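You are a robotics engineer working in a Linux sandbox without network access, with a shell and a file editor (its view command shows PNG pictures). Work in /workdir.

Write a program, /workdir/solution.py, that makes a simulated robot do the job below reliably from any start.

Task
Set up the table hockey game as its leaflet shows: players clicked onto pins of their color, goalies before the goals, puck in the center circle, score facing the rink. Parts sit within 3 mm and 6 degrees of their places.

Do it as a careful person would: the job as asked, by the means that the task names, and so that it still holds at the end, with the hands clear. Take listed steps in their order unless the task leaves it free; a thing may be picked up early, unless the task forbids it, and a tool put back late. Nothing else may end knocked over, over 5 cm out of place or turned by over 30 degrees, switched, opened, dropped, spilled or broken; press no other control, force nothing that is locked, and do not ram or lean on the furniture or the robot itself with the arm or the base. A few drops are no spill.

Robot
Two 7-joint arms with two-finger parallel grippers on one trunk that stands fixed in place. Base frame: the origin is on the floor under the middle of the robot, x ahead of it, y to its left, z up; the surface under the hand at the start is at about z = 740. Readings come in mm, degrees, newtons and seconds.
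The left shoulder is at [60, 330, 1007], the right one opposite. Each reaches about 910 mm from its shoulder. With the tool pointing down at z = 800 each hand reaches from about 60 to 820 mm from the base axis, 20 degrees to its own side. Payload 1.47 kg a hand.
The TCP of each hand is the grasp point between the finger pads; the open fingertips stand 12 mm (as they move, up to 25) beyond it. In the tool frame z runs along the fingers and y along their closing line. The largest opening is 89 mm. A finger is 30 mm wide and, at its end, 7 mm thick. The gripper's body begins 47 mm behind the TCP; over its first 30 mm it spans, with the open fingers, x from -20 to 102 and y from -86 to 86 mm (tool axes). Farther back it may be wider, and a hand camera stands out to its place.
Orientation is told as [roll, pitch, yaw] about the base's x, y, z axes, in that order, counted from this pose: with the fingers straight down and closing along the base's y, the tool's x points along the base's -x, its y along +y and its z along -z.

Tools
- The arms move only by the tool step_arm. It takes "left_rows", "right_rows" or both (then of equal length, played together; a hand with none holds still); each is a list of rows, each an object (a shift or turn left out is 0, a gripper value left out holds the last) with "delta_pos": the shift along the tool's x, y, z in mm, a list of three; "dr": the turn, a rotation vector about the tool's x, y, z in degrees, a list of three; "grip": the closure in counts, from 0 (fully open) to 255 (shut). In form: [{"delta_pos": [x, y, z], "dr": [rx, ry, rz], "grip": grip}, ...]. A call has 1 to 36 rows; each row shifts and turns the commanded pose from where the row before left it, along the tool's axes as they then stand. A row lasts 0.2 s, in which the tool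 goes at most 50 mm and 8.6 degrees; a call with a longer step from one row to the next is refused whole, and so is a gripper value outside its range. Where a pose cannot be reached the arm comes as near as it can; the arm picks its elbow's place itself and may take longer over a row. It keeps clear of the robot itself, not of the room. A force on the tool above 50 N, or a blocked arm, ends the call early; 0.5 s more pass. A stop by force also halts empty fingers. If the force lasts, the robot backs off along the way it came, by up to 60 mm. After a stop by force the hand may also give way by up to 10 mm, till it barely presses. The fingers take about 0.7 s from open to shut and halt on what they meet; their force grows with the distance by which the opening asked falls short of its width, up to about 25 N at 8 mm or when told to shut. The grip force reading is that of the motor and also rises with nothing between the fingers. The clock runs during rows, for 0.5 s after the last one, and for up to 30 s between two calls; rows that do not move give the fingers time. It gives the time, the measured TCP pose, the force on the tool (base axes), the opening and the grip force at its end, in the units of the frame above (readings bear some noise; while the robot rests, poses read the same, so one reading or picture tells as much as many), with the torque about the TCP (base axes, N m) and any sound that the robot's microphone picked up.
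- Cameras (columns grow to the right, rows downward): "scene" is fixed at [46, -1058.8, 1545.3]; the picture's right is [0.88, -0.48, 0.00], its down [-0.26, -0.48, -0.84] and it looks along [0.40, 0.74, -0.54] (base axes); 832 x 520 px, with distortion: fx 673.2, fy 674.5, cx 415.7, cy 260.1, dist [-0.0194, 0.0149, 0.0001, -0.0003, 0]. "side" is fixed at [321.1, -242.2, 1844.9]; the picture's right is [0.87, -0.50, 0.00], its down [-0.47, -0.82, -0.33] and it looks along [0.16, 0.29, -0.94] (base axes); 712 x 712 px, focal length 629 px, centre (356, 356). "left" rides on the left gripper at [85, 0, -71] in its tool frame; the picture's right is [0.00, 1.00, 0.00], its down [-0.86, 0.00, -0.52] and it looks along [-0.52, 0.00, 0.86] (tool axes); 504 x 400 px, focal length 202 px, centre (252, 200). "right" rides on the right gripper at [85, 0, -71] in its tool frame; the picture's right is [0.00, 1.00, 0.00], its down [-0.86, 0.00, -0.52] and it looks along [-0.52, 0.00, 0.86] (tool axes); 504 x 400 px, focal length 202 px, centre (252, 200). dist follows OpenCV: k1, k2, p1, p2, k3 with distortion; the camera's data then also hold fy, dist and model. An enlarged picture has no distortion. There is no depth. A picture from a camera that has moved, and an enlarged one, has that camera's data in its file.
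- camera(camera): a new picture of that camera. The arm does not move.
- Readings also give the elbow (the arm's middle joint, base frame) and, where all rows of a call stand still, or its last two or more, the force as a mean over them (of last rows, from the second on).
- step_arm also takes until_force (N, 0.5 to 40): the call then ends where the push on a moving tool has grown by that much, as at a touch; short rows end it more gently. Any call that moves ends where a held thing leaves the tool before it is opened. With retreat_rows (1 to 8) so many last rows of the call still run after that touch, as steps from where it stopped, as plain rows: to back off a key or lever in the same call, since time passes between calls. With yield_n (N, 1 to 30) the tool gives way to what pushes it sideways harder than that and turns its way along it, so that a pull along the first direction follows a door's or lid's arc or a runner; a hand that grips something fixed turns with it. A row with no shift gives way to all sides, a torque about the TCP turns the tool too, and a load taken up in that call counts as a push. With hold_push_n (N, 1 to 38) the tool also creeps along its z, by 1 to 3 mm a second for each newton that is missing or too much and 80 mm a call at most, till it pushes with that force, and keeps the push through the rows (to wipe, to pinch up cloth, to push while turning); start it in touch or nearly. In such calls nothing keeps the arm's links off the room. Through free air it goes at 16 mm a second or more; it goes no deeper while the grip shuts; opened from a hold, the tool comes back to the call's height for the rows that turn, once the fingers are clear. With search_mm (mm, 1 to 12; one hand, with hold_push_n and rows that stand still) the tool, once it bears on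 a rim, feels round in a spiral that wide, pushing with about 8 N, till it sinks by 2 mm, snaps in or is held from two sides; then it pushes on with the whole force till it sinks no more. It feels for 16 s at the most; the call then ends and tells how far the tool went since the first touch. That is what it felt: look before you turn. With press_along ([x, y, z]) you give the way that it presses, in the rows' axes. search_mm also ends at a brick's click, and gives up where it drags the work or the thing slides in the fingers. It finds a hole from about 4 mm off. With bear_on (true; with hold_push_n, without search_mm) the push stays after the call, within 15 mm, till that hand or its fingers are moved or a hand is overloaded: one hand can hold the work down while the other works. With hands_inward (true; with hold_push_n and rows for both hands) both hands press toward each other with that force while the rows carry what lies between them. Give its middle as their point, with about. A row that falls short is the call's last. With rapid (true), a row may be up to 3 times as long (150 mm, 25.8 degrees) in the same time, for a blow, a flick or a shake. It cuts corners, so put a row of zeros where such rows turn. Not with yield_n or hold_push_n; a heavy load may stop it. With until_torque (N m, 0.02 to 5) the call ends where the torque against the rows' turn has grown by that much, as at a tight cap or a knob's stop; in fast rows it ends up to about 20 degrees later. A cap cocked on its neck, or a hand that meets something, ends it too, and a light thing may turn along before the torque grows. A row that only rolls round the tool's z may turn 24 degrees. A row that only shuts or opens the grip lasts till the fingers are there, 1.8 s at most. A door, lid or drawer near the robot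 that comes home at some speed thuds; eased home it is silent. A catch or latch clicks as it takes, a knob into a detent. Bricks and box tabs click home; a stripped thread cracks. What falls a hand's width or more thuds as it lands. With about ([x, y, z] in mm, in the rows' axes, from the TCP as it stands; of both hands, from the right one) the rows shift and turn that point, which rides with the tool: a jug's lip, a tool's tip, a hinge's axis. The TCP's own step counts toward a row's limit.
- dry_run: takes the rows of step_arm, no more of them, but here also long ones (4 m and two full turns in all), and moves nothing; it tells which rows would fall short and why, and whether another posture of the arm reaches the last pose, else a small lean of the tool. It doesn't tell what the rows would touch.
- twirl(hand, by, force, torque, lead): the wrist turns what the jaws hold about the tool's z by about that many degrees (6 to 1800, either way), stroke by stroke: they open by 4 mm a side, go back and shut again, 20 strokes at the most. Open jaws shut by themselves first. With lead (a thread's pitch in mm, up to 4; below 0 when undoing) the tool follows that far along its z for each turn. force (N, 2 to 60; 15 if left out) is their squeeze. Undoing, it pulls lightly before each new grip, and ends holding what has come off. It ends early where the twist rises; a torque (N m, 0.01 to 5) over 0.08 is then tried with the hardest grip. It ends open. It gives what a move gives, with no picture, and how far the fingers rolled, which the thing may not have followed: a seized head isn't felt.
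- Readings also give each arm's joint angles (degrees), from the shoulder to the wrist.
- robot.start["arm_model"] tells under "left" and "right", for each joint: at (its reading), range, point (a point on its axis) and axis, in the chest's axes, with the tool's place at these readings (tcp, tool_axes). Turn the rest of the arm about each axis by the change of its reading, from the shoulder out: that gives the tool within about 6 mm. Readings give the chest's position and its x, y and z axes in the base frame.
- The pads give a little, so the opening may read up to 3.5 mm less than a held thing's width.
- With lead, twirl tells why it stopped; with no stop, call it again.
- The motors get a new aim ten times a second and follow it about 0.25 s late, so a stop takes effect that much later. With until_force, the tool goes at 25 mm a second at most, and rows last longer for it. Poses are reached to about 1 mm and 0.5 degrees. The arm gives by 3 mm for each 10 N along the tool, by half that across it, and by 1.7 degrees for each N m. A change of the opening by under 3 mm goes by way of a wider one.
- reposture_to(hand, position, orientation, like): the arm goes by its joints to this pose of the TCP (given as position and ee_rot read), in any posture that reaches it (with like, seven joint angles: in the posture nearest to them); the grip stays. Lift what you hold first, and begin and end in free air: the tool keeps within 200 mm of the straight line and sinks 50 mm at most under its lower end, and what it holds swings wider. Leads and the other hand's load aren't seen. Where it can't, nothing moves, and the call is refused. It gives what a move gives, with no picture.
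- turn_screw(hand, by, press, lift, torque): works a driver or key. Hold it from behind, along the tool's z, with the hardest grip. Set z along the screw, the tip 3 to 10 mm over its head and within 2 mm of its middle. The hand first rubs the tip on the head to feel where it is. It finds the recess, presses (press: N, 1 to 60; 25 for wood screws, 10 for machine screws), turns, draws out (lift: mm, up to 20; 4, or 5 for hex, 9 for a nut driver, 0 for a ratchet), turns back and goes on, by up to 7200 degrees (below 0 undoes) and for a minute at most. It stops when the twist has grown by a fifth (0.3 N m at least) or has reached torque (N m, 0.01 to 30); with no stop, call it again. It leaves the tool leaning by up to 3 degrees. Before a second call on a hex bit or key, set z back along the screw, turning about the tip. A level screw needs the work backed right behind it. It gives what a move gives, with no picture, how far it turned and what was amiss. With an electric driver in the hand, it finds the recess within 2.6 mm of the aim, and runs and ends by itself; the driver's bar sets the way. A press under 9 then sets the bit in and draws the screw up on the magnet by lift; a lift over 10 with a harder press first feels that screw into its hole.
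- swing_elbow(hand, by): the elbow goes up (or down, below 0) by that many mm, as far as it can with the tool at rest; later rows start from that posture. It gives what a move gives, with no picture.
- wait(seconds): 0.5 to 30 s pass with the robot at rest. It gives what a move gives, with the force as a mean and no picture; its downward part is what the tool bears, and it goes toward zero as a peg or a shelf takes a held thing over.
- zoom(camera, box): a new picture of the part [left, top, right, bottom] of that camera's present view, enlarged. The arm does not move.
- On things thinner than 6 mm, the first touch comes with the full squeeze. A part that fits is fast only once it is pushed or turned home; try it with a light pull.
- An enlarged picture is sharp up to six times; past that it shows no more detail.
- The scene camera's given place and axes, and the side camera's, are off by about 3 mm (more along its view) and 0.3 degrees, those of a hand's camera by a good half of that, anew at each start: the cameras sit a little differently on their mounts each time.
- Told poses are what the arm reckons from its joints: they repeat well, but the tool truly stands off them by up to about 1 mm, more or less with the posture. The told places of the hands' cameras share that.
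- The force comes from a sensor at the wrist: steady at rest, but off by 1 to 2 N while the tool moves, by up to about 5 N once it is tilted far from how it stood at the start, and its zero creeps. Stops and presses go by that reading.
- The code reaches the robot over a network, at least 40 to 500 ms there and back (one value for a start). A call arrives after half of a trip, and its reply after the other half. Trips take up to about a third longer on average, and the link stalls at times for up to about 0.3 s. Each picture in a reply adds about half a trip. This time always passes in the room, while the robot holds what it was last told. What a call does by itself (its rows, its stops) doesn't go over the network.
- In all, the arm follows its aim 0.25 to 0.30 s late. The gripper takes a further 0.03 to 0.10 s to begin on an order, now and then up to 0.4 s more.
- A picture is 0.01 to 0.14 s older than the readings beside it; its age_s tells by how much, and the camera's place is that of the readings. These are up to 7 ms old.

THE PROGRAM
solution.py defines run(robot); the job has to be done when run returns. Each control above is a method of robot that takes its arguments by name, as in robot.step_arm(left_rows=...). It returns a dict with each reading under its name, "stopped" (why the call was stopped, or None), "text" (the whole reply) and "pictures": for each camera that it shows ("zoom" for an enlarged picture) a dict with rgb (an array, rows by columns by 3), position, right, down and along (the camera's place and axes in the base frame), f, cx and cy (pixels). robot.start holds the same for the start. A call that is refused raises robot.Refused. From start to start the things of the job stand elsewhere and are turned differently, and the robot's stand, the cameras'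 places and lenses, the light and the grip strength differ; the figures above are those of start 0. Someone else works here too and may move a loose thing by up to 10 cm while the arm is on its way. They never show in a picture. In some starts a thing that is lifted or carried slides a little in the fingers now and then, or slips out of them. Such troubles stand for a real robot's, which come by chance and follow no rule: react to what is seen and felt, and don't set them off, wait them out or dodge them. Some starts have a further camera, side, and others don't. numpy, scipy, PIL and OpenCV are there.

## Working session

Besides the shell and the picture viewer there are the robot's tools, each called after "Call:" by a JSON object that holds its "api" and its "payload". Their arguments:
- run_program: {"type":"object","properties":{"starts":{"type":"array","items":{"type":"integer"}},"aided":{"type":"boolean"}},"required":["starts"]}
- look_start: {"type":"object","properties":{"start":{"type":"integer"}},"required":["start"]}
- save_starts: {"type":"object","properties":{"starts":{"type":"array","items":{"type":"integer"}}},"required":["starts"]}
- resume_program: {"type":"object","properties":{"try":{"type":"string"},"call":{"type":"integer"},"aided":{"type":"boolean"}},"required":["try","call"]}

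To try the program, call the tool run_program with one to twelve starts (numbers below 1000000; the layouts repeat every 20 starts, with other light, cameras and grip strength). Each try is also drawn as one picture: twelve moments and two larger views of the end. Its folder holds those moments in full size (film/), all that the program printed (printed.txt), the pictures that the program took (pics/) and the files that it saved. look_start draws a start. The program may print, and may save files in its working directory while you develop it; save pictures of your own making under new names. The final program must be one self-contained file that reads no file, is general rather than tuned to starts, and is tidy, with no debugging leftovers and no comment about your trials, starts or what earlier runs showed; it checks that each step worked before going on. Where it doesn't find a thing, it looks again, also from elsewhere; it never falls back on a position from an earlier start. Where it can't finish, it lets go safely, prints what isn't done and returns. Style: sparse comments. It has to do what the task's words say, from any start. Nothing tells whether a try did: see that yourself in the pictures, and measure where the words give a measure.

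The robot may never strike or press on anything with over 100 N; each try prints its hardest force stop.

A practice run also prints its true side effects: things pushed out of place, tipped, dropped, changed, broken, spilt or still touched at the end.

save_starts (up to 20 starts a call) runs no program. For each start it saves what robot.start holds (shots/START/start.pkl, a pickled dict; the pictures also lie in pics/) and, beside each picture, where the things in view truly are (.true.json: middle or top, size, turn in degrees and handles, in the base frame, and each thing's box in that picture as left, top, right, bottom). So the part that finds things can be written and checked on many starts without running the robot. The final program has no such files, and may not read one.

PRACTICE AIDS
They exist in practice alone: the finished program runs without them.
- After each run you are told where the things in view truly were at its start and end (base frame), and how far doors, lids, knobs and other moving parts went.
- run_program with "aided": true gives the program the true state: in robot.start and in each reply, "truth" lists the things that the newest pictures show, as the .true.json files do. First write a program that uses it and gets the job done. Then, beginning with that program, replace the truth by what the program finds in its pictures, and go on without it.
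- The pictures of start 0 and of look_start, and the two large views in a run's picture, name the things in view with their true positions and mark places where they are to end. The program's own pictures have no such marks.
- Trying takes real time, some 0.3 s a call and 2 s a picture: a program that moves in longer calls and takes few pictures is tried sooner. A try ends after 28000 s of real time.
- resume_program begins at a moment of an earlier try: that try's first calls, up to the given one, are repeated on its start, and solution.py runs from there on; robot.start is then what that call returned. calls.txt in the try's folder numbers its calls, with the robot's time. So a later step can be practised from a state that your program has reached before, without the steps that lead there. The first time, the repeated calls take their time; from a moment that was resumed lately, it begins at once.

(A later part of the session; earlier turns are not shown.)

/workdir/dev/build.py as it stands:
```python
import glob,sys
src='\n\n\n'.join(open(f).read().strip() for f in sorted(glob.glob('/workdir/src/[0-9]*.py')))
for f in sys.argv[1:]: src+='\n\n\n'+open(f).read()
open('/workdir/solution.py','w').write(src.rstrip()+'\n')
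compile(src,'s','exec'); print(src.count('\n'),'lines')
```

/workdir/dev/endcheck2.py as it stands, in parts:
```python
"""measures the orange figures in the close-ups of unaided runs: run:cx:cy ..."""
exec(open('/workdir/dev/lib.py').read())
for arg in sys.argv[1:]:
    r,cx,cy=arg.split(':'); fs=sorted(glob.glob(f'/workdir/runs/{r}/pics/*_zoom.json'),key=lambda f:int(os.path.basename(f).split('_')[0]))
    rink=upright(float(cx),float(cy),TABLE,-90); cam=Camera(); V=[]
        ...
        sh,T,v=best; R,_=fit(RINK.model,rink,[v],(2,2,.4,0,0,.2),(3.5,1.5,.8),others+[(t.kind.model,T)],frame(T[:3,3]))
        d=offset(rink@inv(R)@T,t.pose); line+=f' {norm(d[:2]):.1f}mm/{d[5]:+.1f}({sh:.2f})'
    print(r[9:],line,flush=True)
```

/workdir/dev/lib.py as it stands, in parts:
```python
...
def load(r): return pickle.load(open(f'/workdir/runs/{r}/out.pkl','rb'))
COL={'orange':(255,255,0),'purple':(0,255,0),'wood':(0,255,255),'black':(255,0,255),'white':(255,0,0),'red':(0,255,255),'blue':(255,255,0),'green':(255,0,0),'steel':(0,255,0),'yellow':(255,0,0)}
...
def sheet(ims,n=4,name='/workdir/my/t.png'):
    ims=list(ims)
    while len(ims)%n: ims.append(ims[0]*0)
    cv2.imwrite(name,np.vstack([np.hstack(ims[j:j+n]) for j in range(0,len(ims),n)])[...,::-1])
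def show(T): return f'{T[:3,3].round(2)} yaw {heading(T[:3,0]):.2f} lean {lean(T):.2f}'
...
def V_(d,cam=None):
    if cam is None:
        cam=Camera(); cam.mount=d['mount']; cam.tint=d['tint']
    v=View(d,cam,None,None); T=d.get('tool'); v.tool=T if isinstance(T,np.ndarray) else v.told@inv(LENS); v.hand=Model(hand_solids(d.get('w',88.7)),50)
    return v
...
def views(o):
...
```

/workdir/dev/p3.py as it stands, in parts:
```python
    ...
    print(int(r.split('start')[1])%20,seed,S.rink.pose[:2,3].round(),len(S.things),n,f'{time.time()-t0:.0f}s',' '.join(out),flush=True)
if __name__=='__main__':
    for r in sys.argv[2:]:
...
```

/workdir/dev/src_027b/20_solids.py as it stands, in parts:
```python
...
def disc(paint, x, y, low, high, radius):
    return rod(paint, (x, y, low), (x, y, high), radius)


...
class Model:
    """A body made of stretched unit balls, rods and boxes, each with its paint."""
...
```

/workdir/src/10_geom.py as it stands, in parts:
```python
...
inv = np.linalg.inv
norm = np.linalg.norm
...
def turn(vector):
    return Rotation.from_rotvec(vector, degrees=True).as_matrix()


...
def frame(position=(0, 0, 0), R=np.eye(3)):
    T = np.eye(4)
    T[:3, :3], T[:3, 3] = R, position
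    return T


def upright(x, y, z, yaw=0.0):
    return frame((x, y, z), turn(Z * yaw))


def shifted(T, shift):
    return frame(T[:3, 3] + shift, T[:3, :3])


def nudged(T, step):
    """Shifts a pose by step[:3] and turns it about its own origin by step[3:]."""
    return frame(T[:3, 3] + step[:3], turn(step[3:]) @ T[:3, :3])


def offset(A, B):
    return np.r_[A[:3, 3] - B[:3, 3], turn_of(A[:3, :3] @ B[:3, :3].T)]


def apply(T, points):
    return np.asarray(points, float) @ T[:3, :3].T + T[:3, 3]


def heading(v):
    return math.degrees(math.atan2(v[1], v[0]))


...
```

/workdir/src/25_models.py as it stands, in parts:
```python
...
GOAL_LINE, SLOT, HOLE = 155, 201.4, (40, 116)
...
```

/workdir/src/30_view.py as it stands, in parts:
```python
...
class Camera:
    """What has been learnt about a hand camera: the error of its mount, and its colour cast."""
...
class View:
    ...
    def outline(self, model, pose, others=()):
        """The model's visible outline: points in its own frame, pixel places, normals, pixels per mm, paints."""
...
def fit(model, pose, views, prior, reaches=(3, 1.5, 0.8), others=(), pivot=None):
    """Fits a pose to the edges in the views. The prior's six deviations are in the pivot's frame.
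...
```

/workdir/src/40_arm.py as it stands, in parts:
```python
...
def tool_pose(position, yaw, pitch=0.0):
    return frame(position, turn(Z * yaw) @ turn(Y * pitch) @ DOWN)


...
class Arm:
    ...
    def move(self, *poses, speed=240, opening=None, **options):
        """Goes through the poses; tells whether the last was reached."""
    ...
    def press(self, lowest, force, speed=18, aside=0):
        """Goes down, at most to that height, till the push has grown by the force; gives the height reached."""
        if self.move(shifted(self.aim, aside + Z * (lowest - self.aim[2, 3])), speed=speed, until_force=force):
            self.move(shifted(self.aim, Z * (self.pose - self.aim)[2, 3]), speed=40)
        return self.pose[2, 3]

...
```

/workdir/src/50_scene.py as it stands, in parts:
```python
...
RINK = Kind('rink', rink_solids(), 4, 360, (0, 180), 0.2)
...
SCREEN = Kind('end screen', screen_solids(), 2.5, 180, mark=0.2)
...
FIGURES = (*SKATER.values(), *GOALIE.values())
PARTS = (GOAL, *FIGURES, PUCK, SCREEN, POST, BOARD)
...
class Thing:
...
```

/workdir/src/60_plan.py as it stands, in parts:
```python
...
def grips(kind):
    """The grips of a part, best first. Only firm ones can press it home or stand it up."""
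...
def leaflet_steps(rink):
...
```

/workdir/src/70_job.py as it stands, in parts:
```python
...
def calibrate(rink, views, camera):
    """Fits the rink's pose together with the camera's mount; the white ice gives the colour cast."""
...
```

View /workdir/my/t.png

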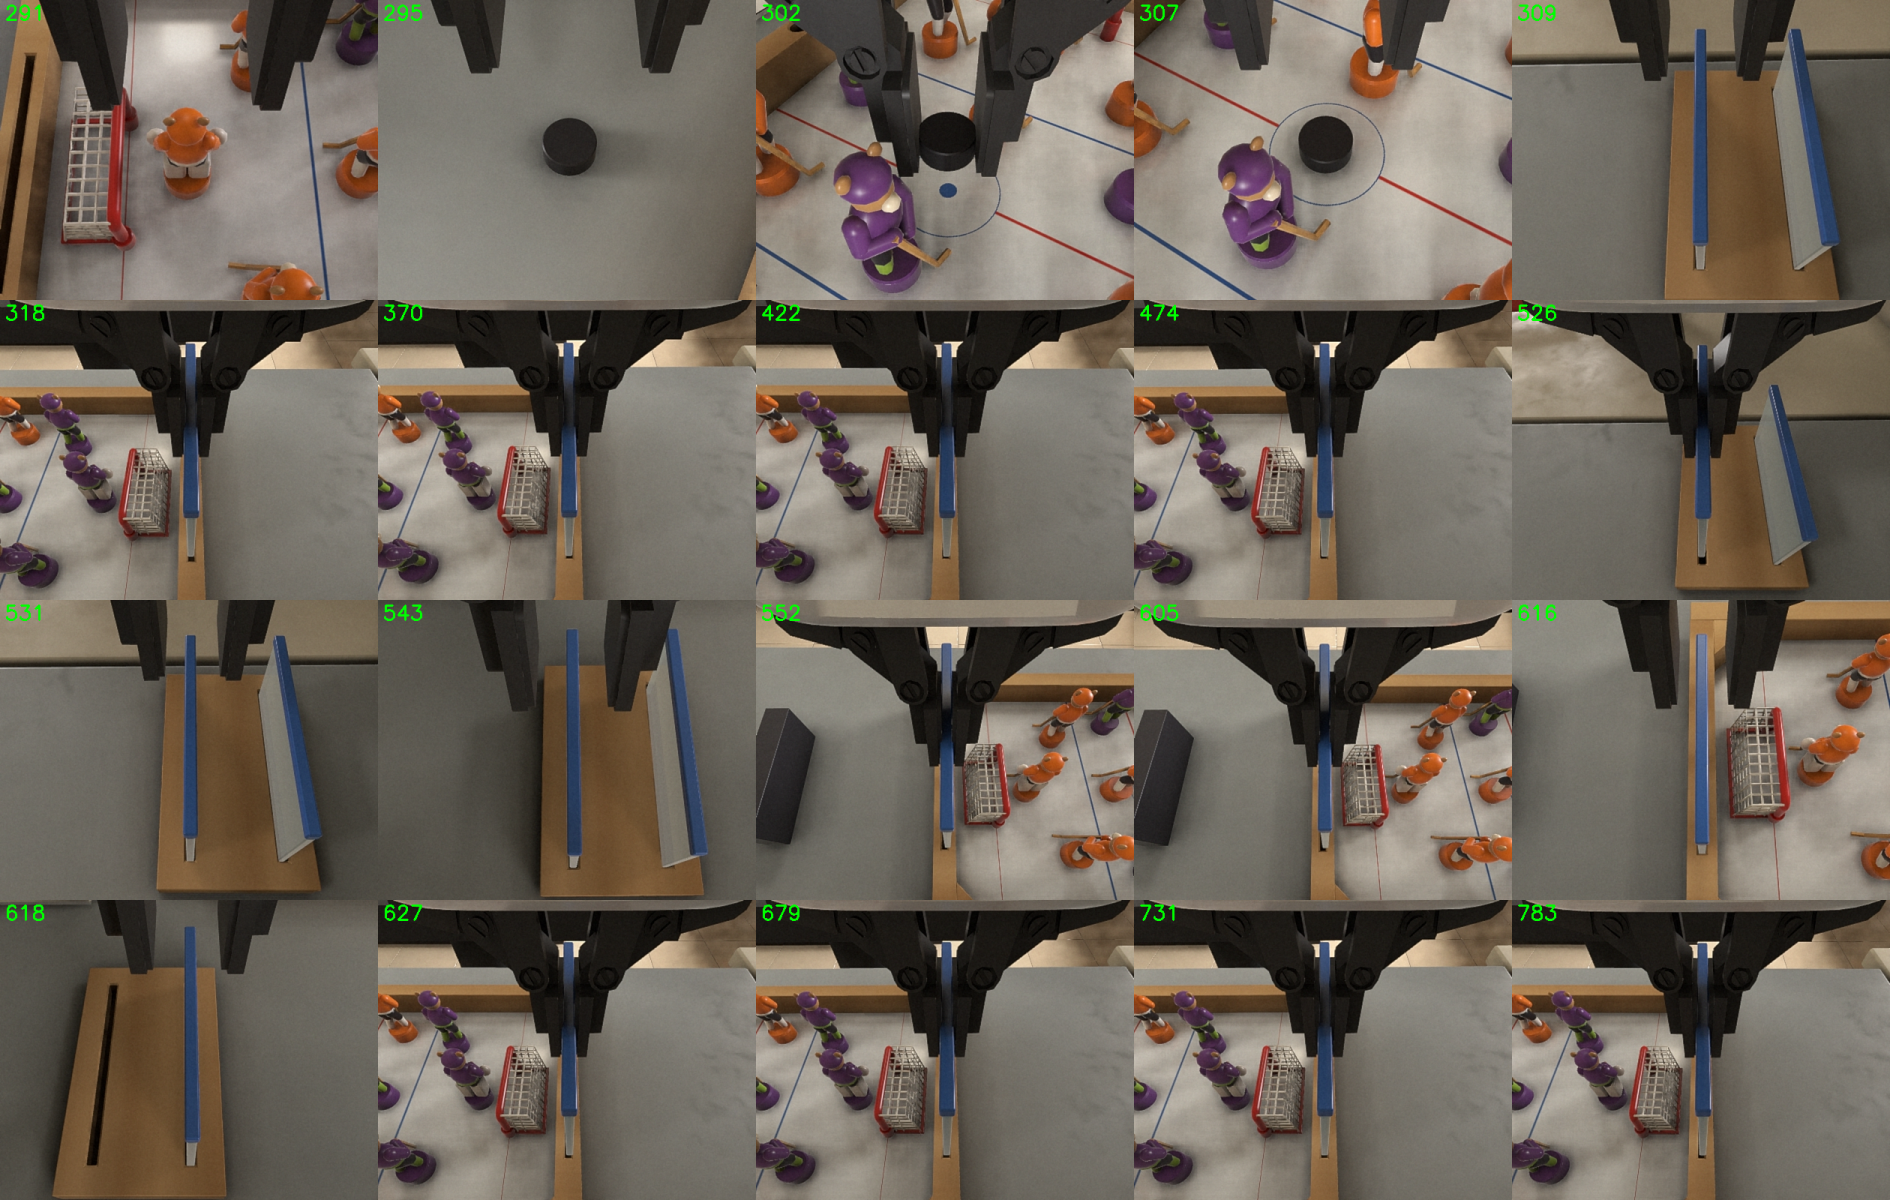

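```bash
cd /workdir; cat > dev/exp5.py <<'E'
def run(robot):
    import pickle
    np.set_printoptions(precision=2,suppress=True,linewidth=200)
    arm=Arm(robot,'left'); T0=arm.pose; out=[]
    last={}
    _read=arm.read
    def read(r): last.update(r); return _read(r)
    arm.read=read
    print('start',T0[:3,3],last.get('left_ee_rot'))
    rim=T0[2,3]-16
    def probe(dx,dy,yaw):
        T=nudged(T0,np.r_[dx,dy,-12.5,0,0,yaw])
        arm.move(T,speed=40); top=arm.pose; q0=np.array(last['left_ft_torque']); f0=arm.force
        h=arm.press(rim-5,2.5,14)
        out.append((dx,dy,yaw,offset(top,T0),offset(arm.pose,T0),arm.force-f0,np.array(last['left_ft_torque'])-q0))
        arm.move(shifted(arm.aim,Z*(rim+3.5-h)),speed=40)
        return h-rim
    for yaw in (0,0.35,-0.35):
        print('yaw',yaw)
        for dy in (0,.5,-.5,1,-1,1.5,-1.5):
            print(f'{dy:5.1f}',' '.join(f'{probe(dx,dy,yaw):5.1f}' for dx in (-3,-2,-1,0,1,2,3)),flush=True)
    pickle.dump(out,open('scan.pkl','wb'))
E
python3 dev/build.py dev/exp5.py
```

```text
1597 lines
```

Call:
{"api": "resume_program", "payload": {"try": "029_start100", "call": 318, "aided": true}}

```text
start 100: the program ran to its end; ended at 1305 s after 451 calls; force stops 0; side effects: th screen1 is still touched; picture: runs/030_start100/film.png
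truly, at the start (base frame, mm): toy goal middle [736.0, 111.0, 759.0], turned 0.0 degrees; end screen middle [759.0, 397.0, 778.0], turned -91.0 degrees; scoreboard post middle [716.0, -378.0, 795.0], turned -105.0 degrees; toy goal middle [790.0, -249.0, 759.0], turned -77.0 degrees; end screen middle [709.0, 398.0, 778.0], turned -91.0 degrees; scoreboard post middle [730.0, -324.0, 795.0], turned -105.0 degrees; toy scoreboard middle [557.0, -328.0, 763.0], turned 1.0 degrees; toy puck middle [506.0, 320.0, 745.0], turned 175.0 degrees; purple toy goalie middle [444.0, 345.0, 772.0], turned 48.0 degrees; purple toy skater middle [388.0, 254.0, 772.0], turned -99.0 degrees; purple toy skater middle [462.0, 413.0, 772.0], turned 41.0 degrees; purple toy skater middle [521.0, 434.0, 772.0], turned -60.0 degrees; purple toy skater middle [382.0, 203.0, 772.0], turned -98.0 degrees; purple toy skater middle [657.0, 347.0, 772.0], turned -170.0 degrees; orange toy goalie middle [731.0, -60.0, 772.0], turned -65.0 degrees; orange toy skater middle [391.0, -98.0, 772.0], turned -116.0 degrees
truly, at the end (base frame, mm): toy goal middle [570.0, 197.0, 775.0], turned -90.0 degrees; end screen middle [759.0, 397.0, 778.0], turned -91.0 degrees; scoreboard post middle [716.0, -378.0, 795.0], turned -105.0 degrees; toy goal middle [570.0, -137.0, 775.0], turned 91.0 degrees; end screen middle [574.0, 230.0, 817.0], turned -1.0 degrees; scoreboard post middle [730.0, -324.0, 795.0], turned -105.0 degrees; toy scoreboard middle [557.0, -328.0, 763.0], turned 1.0 degrees; toy puck middle [570.0, 30.0, 761.0], turned 85.0 degrees; purple toy goalie middle [566.0, 154.0, 788.0], turned -90.0 degrees; purple toy skater middle [508.0, 120.0, 788.0], turned -90.0 degrees; purple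 toy skater middle [566.0, 71.0, 788.0], turned -90.0 degrees; purple toy skater middle [624.0, 120.0, 788.0], turned -90.0 degrees; purple toy skater middle [640.0, -6.0, 788.0], turned -90.0 degrees; purple toy skater middle [492.0, -6.0, 788.0], turned -90.0 degrees; orange toy goalie middle [566.0, -98.0, 788.0], turned -90.0 degrees; orange toy skater middle [640.0, 62.0, 788.0], turned -90.0 degrees
start [569.9 230.7 863.7] None
yaw 0
  0.0   0.0  -4.8  -4.1  -0.6  -0.1  -0.3  -0.3
  0.5  -0.2  -5.0  -4.5  -0.5  -0.2  -0.1  -0.2
 -0.5   0.2  -4.7  -1.7  -0.2   0.1  -0.4  -0.6
  1.0   0.2  -1.0  -4.8  -1.1  -0.7  -0.1  -0.2
 -1.0   0.1  -0.8   0.2   0.0  -0.2  -0.4  -0.4
  1.5  -0.8  -0.4  -0.6  -0.8  -0.3   0.1  -0.4
 -1.5   0.4   0.2  -0.1   0.4   0.2   0.0   0.2
yaw 0.35
  0.0   0.2  -0.9  -5.1  -0.6  -0.4  -0.3  -0.3
  0.5  -0.4  -4.7  -1.1  -0.4   0.1  -0.3   0.1
 -0.5   0.5  -0.4  -1.0   0.0   0.0  -0.1  -0.3
  1.0  -4.2  -0.3  -5.4  -0.5  -0.6  -0.1  -0.1
 -1.0  -0.1   0.4  -0.1   0.3   0.0  -0.1   0.6
  1.5  -0.1  -0.5  -1.3   0.0   0.0   0.0  -0.3
 -1.5   0.5  -0.1  -0.2   0.1  -0.2  -0.2  -0.1
yaw -0.35
  0.0   0.2   0.1  -1.2  -0.4   0.0  -0.2  -0.4
  0.5   0.0  -4.0  -1.7  -0.9  -0.4  -0.7  -0.5
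 -0.5   0.0  -0.1  -0.4  -0.2  -0.6  -0.2  -0.5
  1.0   0.0  -1.4  -1.9  -0.6  -0.7  -0.6  -0.1
 -1.0  -0.1  -0.1  -0.3   0.1  -0.5   0.2  -0.6
  1.5   0.0  -0.9   0.1   0.2  -0.2  -0.6   0.4
 -1.5  -0.2  -1.1  -0.6  -0.3  -0.4  -0.3  -0.2
```

```bash
cd /workdir; export OMP_NUM_THREADS=1 OPENBLAS_NUM_THREADS=1; cat > dev/k1.py <<'E'
exec(open('/workdir/dev/lib.py').read())
r='029_start100'
L=[l.split() for l in open(f'/workdir/runs/{r}/calls.txt') if l[0].isdigit()]; z=[int(l[0]) for l in L if l[3]=='zoom']
fs=sorted(glob.glob(f'/workdir/runs/{r}/pics/*_zoom.json'),key=lambda f:int(os.path.basename(f).split('_')[0]))
cam=Camera()
def get(i,w=88.7): return V_(dict(json.load(open(fs[i])),rgb=cv2.imread(fs[i][:-4]+'png')[...,::-1].copy(),w=w),cam)
if __name__=='__main__':
    rink=upright(570,30,740,-90); rink=calibrate(rink,[get(i) for i in range(24,28)],cam); print(show(rink),cam.mount)
    P=[Thing(p.kind,p.pose) for s in leaflet_steps(rink)[:4] for p in s]; ims=[]
    for n in (318,370,422,627,783):
        v=get(z.index(n),5.5); g=grips(SCREEN)[0]; pose=v.tool@inv(g.pose)
        pivot=tool_pose(v.tool[:3,3],heading(v.tool[:3,1])-90)
        S,sh=fit(SCREEN.model,pose,[v],(2,.2,1,.1,.1,.2),pivot=pivot)
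        R,rs=fit(RINK.model,rink,[v],(2,2,.4,0,0,.2),(3.5,1.5,.8),[(t.kind.model,t.pose) for t in P]+[(SCREEN.model,S)],frame(S[:3,3]))
        print(n,'tool',show(v.tool),'| screen',show(S),f'{sh:.2f}','| slot',apply(R,(-SLOT,0,40)),f'{heading(R[:3,0]):.2f} {rs:.2f}')
        if n in (318,370):
            im=cv2.resize(v.rgb,None,fx=2,fy=2,interpolation=cv2.INTER_CUBIC)
            for m,T,oth in ((SCREEN.model,S,()),(RINK.model,R,[(t.kind.model,t.pose) for t in P]+[(SCREEN.model,S)])):
                p,uv,nn,s,pa=v.outline(m,T,oth)
                for q,c in zip(uv,pa): x,y=np.round((q+.5)*2-.5).astype(int); im[y:y+2,x:x+2]=COL.get(c,(255,255,255))
            ims.append(im[::-1,::-1][:,:800])
    sheet(ims,2)
E
python3 dev/k1.py
```

```text
[570.22  29.63 740.01] yaw -90.00 lean 0.00 [ 0.6  -0.89 -2.14  0.22  0.15  0.05]
318 tool [570.32 230.56 863.53] yaw -0.10 lean 179.66 | screen [569.35 230.73 794.44] yaw 179.89 lean 0.36 0.82 | slot [571.76 231.21 779.89] -89.97 0.17
370 tool [571.44 231.37 863.47] yaw 0.38 lean 180.00 | screen [570.76 231.03 794.67] yaw -179.61 lean 0.00 0.82 | slot [571.39 231.71 779.94] -89.91 0.16
422 tool [571.87 231.64 863.97] yaw 0.45 lean 180.00 | screen [571.02 231.55 795.04] yaw -179.65 lean 0.00 0.85 | slot [571.51 231.82 779.94] -90.00 0.15
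627 tool [572.31 231.27 863.22] yaw -0.01 lean 180.00 | screen [571.23 231.57 794.77] yaw 179.94 lean 0.00 0.84 | slot [571.83 231.57 779.93] -89.97 0.18
783 tool [572.04 231.74 863.28] yaw -0.00 lean 179.28 | screen [570.94 232.04 794.66] yaw 179.84 lean 0.70 0.85 | slot [570.66 231.58 779.85] -89.90 0.16
```

View /workdir/my/t.png

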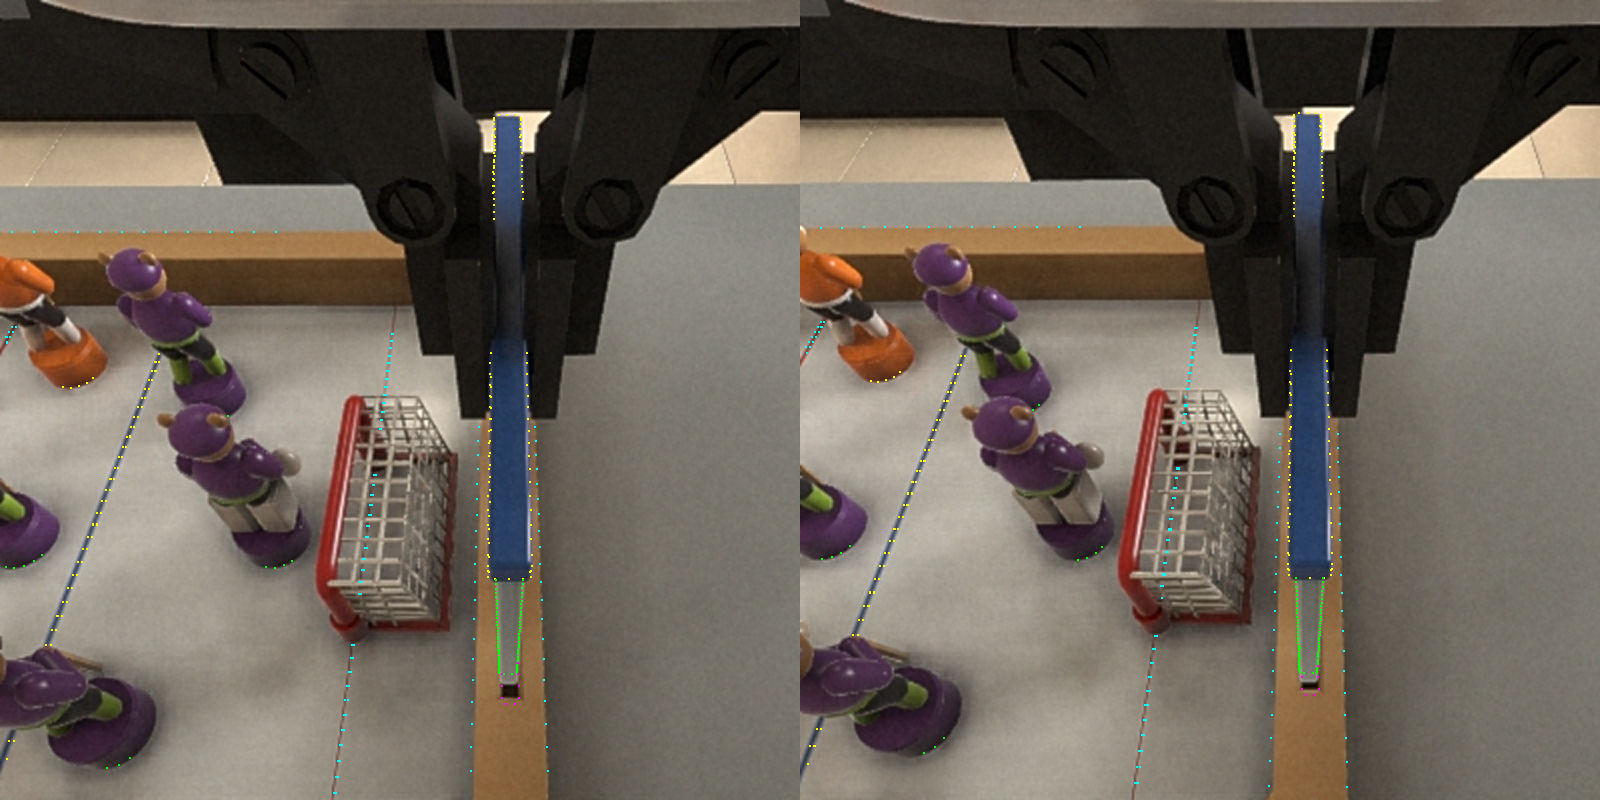

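```bash
cd /workdir; export OMP_NUM_THREADS=1 OPENBLAS_NUM_THREADS=1; cat > dev/k2.py <<'E'
"""collects hover views with truth: all final placements"""
exec(open('/workdir/dev/lib.py').read())
D=[]
for f in sorted(glob.glob('/workdir/runs/02[4-7]_start*/out.pkl')):
    r=f.split('/')[-2]; o=load(r); F=o['fits']; TR={k:T for k,_,T in o['truth']}
    if r in('024_start37','024_start55'): continue
    for i,(c,k,n,T0,T1,s) in enumerate(F[:-1]):
        if c=='measure_load' and k in('end screen','post','puck','scoreboard') and F[i+1][0]=='measure_rink':
            call=o['views'][n]['call']; T=TR.get(call) or TR.get(call-1)
            if not T: continue
            me=min(T,key=lambda x:norm(np.array(x['centre'])-apply(T1,Z*25))); G=[x['centre'] for kk in sorted(TR) if kk<=call for x in TR[kk] if x['name']=='toy goal' and x['centre'][2]==775]
            R0=F[i+1][3]; G=np.array(G)[:,:2]; a=G[G[:,1]>R0[1,3]]; b=G[G[:,1]<R0[1,3]]
            if not len(a) or not len(b): continue
            D.append(dict(r=r,k=k,v=views(dict(o,views=[o['views'][n]]))[0],T0=T0,T1=T1,R0=R0,R1=F[i+1][4],true=np.array(me['centre']),rink=(a[-1]+b[-1])/2,first=o['scenes'][0][1][0][1]))
pickle.dump(D,open('/workdir/dev/k2.pkl','wb')); print(len(D))
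E
python3 dev/k2.py; cat > dev/k3.py <<'E'
exec(open('/workdir/dev/lib.py').read())
D=pickle.load(open('/workdir/dev/k2.pkl','rb')); K={k.name:k for k in PARTS}
MID={'end screen':33,'post':50,'puck':5,'scoreboard':23}
SKIRT=Model(disc('none',0,0,0,3,15),50)
def rinkfit(d,R0,skirt,prior=(2,2,.4,0,0,.2),T=None):
    P=[Thing(p.kind,p.pose) for s in leaflet_steps(R0)[:3] for p in s]; T=d['T1'] if T is None else T
    oth=[(t.kind.model,t.pose) for t in P]+[(K[d['k']].model,T)]+[(SKIRT,t.pose) for t in P if skirt and t.kind in FIGURES]
    return fit(RINK.model,R0,[d['v']],prior,(3.5,1.5,.8),oth,frame(T[:3,3]))[0]
def stats(name,E):
    E=np.array(E); print(f'  {name:22s} mean',E.mean(0),'sd',E.std(0),'max',abs(E).max(0))
def loc(d,e):
    a=heading(d['v'].tool[:3,1])-90; return -turn(Z*-a)[:2,:2]@e*(1,-1)
def errs(d,T,R):
    spot=apply(inv(d['R0']),d['T1'][:3,3]*(1,1,0)+Z*780); true=apply(upright(*d['rink'],740,-90),spot)[:2]
    return loc(d,apply(T,Z*MID[d['k']])[:2]-d['true'][:2]),loc(d,apply(R,spot)[:2]-true)
if __name__=='__main__':
  for k in MID:
    S=[d for d in D if d['k']==k]; print(k,len(S),'(x toward the camera)')
    for name,g in (('prefit/first',lambda d:(d['T0'],d['first'])),('as run',lambda d:(d['T1'],d['R1'])),('first+skirt',lambda d:(d['T1'],rinkfit(d,d['first'],True))),('first,noskirt',lambda d:(d['T1'],rinkfit(d,d['first'],False)))):
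        stats(name+' T R R-T',[np.r_[a,b,b-a] for a,b in (errs(d,*g(d)) for d in S)])
E
python3 dev/k3.py
```

```text
205
end screen 73 (x toward the camera)
  prefit/first T R R-T   mean [ 0.15  0.02  0.15  0.02 -0.    0.  ] sd [0.83 0.52 1.08 0.47 1.34 0.56] max [2.79 1.26 3.88 1.65 4.49 2.34]
  as run T R R-T         mean [-0.01  0.01  0.57 -0.    0.58 -0.01] sd [0.84 0.59 0.98 0.64 0.91 0.55] max [2.1  1.4  5.   2.05 3.57 1.5 ]
  first+skirt T R R-T    mean [-0.01  0.01  0.51  0.01  0.51  0.01] sd [0.84 0.59 0.76 0.65 0.77 0.53] max [2.1  1.4  3.33 2.04 2.07 1.56]
  first,noskirt T R R-T  mean [-0.01  0.01  0.54  0.02  0.55  0.02] sd [0.84 0.59 0.78 0.65 0.77 0.54] max [2.1  1.4  3.33 2.04 2.12 1.58]
post 68 (x toward the camera)
  prefit/first T R R-T   mean [ 2.33  0.1  -0.03  0.55 -2.36  0.44] sd [4.89 0.47 0.73 0.75 4.99 0.85] max [19.    1.2   2.1   3.26 19.02  3.74]
  as run T R R-T         mean [ 1.77 -0.08 -0.14  0.03 -1.91  0.11] sd [6.29 0.76 0.65 0.73 6.37 0.43] max [25.91  2.06  1.63  1.58 26.27  0.98]
  first+skirt T R R-T    mean [ 1.77 -0.08  0.1   0.04 -1.67  0.12] sd [6.29 0.76 1.16 0.71 6.5  0.5 ] max [25.91  2.06  4.07  1.72 26.17  1.69]
  first,noskirt T R R-T  mean [ 1.77 -0.08  0.11  0.04 -1.67  0.13] sd [6.29 0.76 1.17 0.7  6.5  0.51] max [25.91  2.06  3.91  1.66 26.17  1.66]
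puck 32 (x toward the camera)
  prefit/first T R R-T   mean [ 0.18 -0.   -0.09 -0.35 -0.27 -0.35] sd [0.6  0.31 0.51 0.88 0.82 0.96] max [1.41 0.61 1.16 3.51 1.89 4.13]
  as run T R R-T         mean [-0.65  0.1   0.22 -0.02  0.87 -0.12] sd [0.74 0.47 0.64 0.6  0.65 0.49] max [2.85 1.07 1.37 1.64 2.37 1.15]
  first+skirt T R R-T    mean [-0.65  0.1   0.16 -0.11  0.81 -0.21] sd [0.74 0.47 0.7  0.5  0.67 0.65] max [2.85 1.07 1.6  1.86 2.35 2.93]
  first,noskirt T R R-T  mean [-0.65  0.1   0.17 -0.17  0.81 -0.27] sd [0.74 0.47 0.69 0.65 0.67 0.64] max [2.85 1.07 1.45 2.09 2.35 2.64]
scoreboard 32 (x toward the camera)
  prefit/first T R R-T   mean [ 0.24  0.21 -0.05  0.47 -0.29  0.26] sd [0.89 0.58 0.71 0.87 1.19 1.09] max [1.8  1.66 2.09 3.09 2.82 4.09]
  as run T R R-T         mean [-0.56 -0.13  0.16  0.27  0.73  0.4 ] sd [0.75 0.65 0.82 0.92 0.87 0.68] max [1.86 1.37 2.1  2.22 2.05 1.59]
  first+skirt T R R-T    mean [-0.56 -0.13  0.39  0.26  0.95  0.38] sd [0.75 0.65 1.01 0.94 1.17 0.85] max [1.86 1.37 3.04 1.98 3.61 3.02]
  first,noskirt T R R-T  mean [-0.56 -0.13  0.36  0.21  0.92  0.34] sd [0.75 0.65 0.9  0.97 1.06 0.85] max [1.86 1.37 2.24 1.92 2.73 2.97]
```

```bash
cd /workdir; export OMP_NUM_THREADS=1; python3 - <<'E'
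import pickle,numpy as np
np.set_printoptions(precision=2,suppress=True,linewidth=200)
S=pickle.load(open('runs/030_start100/scan.pkl','rb'))
C=np.array([[s[0],s[1],0,0,0,s[2]] for s in S]); top=np.array([s[3] for s in S]); end=np.array([s[4] for s in S]); F=np.array([s[5] for s in S]); Q=np.array([s[6] for s in S])
print('top-cmd',(top-C).mean(0),(top-C).std(0)); print('end-cmd',(end-C).mean(0),(end-C).std(0)); print('end-top',(end-top).mean(0),(end-top).std(0))
for c,t,e,f,q in zip(C,top,end,F,Q):
    if -3.5<c[0]<0.5 and -0.6<c[1]<1.1 and (c[0]in(-2,-1) or e[2]<-19): print('IN ' if e[2]<-19 else '   ',c[[0,1,5]],'top',t[[0,1,3,4,5]],'end',e+[0,0,16,0,0,0],f,q)
E
grep -n "" /dev/null; python3 - <<'E'
exec(open('/workdir/dev/lib.py').read())
__name__='x'; exec(open('/workdir/dev/k3.py').read())
print([(d['r'][:3]+d['r'][-2:],errs(d,d['T1'],d['R1'])[0].round(0)[0]) for d in D if d['k']=='post' and abs(errs(d,d['T1'],d['R1'])[0][0])>2])
E
```

```text
top-cmd [ -0.09   0.01 -12.47  -0.     0.01   0.  ] [0.41 0.42 0.35 0.17 0.18 0.16]
end-cmd [  0.13  -0.   -16.61  -0.    -0.01   0.  ] [0.39 0.39 1.23 0.16 0.2  0.16]
end-top [ 0.22 -0.01 -4.15  0.   -0.02 -0.  ] [0.42 0.36 1.29 0.04 0.09 0.04]
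IN  [-2.  0.  0.] top [-1.7 -0.2  0.   0.   0. ] end [-1.5  0.1 -4.8  0.   0.   0. ] [0.6 0.4 0. ] [-0.04  0.03  0.02]
IN  [-1.  0.  0.] top [-1.7 -0.2  0.   0.   0. ] end [-1.1  0.1 -4.1  0.   0.   0. ] [0.2 0.3 0.1] [-0.06  0.02  0.01]
IN  [-2.   0.5  0. ] top [-2.1  0.1  0.   0.   0. ] end [-1.9  0.3 -5.  -0.  -0.3  0. ] [2.7 0.2 0.2] [-0.01 -0.13  0.  ]
IN  [-1.   0.5  0. ] top [-1.5  0.3  0.   0.   0. ] end [-1.2  0.3 -4.5  0.   0.   0. ] [ 0.1  0.  -0.2] [-0.01 -0.01 -0.01]
IN  [-2.  -0.5  0. ] top [-1.8  0.1  0.   0.   0. ] end [-1.8 -0.5 -4.7  0.1 -0.3  0.1] [1.3 0.1 1. ] [ 0.08 -0.02  0.04]
    [-1.  -0.5  0. ] top [-1.2 -0.1  0.1 -0.2 -0. ] end [-1.1 -0.1 -1.7  0.1 -0.2 -0. ] [-0.3  0.2 -0.1] [-0.02 -0.03  0.01]
    [-2.  1.  0.] top [-2.6  0.8  0.   0.2 -0. ] end [-1.4  0.7 -1.  -0.1  0.1  0.1] [ 0.6  0.  -0.7] [-0.1  -0.06  0.02]
IN  [-1.  1.  0.] top [-1.9  0.6  0.1 -0.2 -0. ] end [-1.1  0.7 -4.8 -0.  -0.3  0. ] [0.2 0.2 0.2] [-0.02  0.02  0.03]
    [-2.    0.    0.35] top [-2.3 -0.2  0.  -0.1  0.5] end [-1.6  0.4 -0.9  0.  -0.1  0.4] [ 0.2  0.4 -0.3] [ 0.01  0.02 -0.01]
IN  [-1.    0.    0.35] top [-1.2 -0.8  0.  -0.1  0.4] end [-1.2  0.2 -5.1  0.  -0.1  0.4] [-0.2  0.5  0.1] [-0.02  0.   -0.01]
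IN  [-2.    0.5   0.35] top [-2.6  0.5 -0.  -0.1  0. ] end [-1.9  0.5 -4.7 -0.  -0.4 -0. ] [ 2.8 -0.1  0.7] [ 0.01 -0.13  0.01]
    [-1.    0.5   0.35] top [-0.9  0.6  0.  -0.1  0.5] end [-0.6  0.3 -1.1  0.  -0.1  0.5] [-0.9  0.   1.1] [ 0.   -0.05  0.  ]
    [-2.   -0.5   0.35] top [-2.  -0.5  0.4 -0.2 -0. ] end [-1.6 -0.9 -0.4  0.4 -0.2 -0.1] [-0.1  0.  -0.1] [ 0.06  0.02 -0.03]
    [-1.   -0.5   0.35] top [-1.7 -0.6 -0.3  0.3  0.5] end [-1.2  0.3 -1.  -0.2  0.2  0.4] [0.5 0.9 0.1] [ 0.01  0.03 -0.04]
IN  [-3.    1.    0.35] top [-2.4  1.7  0.  -0.4  0.5] end [-2.2  0.8 -4.2 -0.1 -0.6  0.4] [ 3.1 -0.3  0.4] [-0.09 -0.06 -0.02]
    [-2.    1.    0.35] top [-1.6  1.4 -0.1  0.2  0. ] end [-2.5  1.4 -0.3 -0.1  0.2  0. ] [-0.2  0.4  0.3] [-0.06 -0.04  0.01]
IN  [-1.    1.    0.35] top [-0.3  0.4 -0.1  0.1  0.5] end [-0.6  0.6 -5.4 -0.1  0.1  0.5] [-0.3  0.1  0.2] [-0.02 -0.04  0.01]
    [-2.    0.   -0.35] top [-2.9  0.1 -0.1  0.2 -0.4] end [-2.2 -0.8  0.1 -0.1  0.1 -0.4] [0.1 0.2 0.5] [-0.01 -0.02  0.  ]
    [-1.    0.   -0.35] top [-1.6  0.6 -0.1  0.2 -0.4] end [-0.8  0.6 -1.2 -0.1  0.2 -0.3] [ 0.3  0.2 -0.7] [-0.08  0.01  0.08]
IN  [-2.    0.5  -0.35] top [-2.2  0.9 -0.1  0.   0.1] end [-1.9  0.6 -4.  -0.1 -0.3  0.1] [2.5 0.  0.6] [ 0.04 -0.15 -0.02]
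    [-1.    0.5  -0.35] top [-1.   0.7  0.4  0.1 -0.4] end [-1.   0.2 -1.7  0.4  0.1 -0.3] [ 0.   0.  -0.2] [-0.06  0.01  0.08]
    [-2.   -0.5  -0.35] top [-2.9 -0.8 -0.1  0.  -0.4] end [-2.4 -0.6 -0.1 -0.1  0.  -0.4] [ 0.6 -0.4  1. ] [ 0.06  0.06 -0.01]
    [-1.   -0.5  -0.35] top [-1.  -0.5 -0.1  0.  -0.4] end [-0.4 -0.4 -0.4 -0.1  0.  -0.4] [0.1 0.1 1. ] [-0.03 -0.03  0.  ]
    [-2.    1.   -0.35] top [-1.4  1.3 -0.1  0.  -0.4] end [-1.4  0.6 -1.4 -0.1  0.  -0.3] [-0.2 -0.3  0.3] [ 0.   -0.02  0.09]
    [-1.    1.   -0.35] top [-1.6  1.5 -0.1  0.  -0.4] end [-1.2  0.7 -1.9 -0.1  0.  -0.3] [-0.3 -0.2  0. ] [-0.02 -0.02  0.07]
[('02427', np.float64(-2.0)), ('02438', np.float64(5.0)), ('02438', np.float64(25.0)), ('02438', np.float64(21.0)), ('02438', np.float64(26.0)), ('02456', np.float64(7.0)), ('02456', np.float64(19.0)), ('02456', np.float64(19.0)), ('02456', np.float64(18.0))]
```

```bash
cd /workdir; ls; ls dev; python3 dev/build.py; cmp solution.py dev/solution_029.py && echo same; wc -l src/*.py solution.py
```

```text
dev
my
pics
runs
shots
solution.py
src
start0
RK.pkl
a.txt
b.txt
b1.py
b10.py
b2.py
b3.py
b4.py
b5.py
b6.py
b7.py
b8.py
b9.py
bias.py
build.py
c1.py
col.py
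d1.py
d2.py
d3.py
d4.py
d5.py
d6.py
drop.py
drop2.py
drop3.py
ed.py
endcheck.py
endcheck2.py
exp1.py
exp2.py
exp3.py
exp4.py
exp5.py
f1.py
f2.py
fig1.py
figP.pkl
g1.py
g2.py
g3.py
g4.py
goal1.py
h1.py
h2.py
h3.py
h4.py
hand1.py
hook.py
k1.py
k2.pkl
k2.py
k3.py
la.txt
lay0.pkl
lay10.pkl
lay14.pkl
lay16.pkl
lay3.pkl
lay4.pkl
lay8.pkl
lb.txt
lib.py
m1.py
m2.py
m3.py
m4.py
m5.py
p1.py
p2.py
p3.py
p4.py
p5.py
p6.py
q1.py
q2.py
q3.py
rest1.py
rink1.py
rink2.py
s0.py
s1.py
s2.py
s3.py
s4.py
scenes
solution_029.py
src_027b
src_before_fallen
sum.py
t1.py
tr.sh
tt.py
v1.py
y1.pkl
y1.py
y2.py
y3.pkl
y3.py
y4.py
z1.py
1572 lines
same
    82 src/10_geom.py
   129 src/20_solids.py
    86 src/25_models.py
   255 src/30_view.py
   165 src/40_arm.py
   201 src/50_scene.py
   266 src/60_plan.py
   385 src/70_job.py
  1573 solution.py
  3142 total
```

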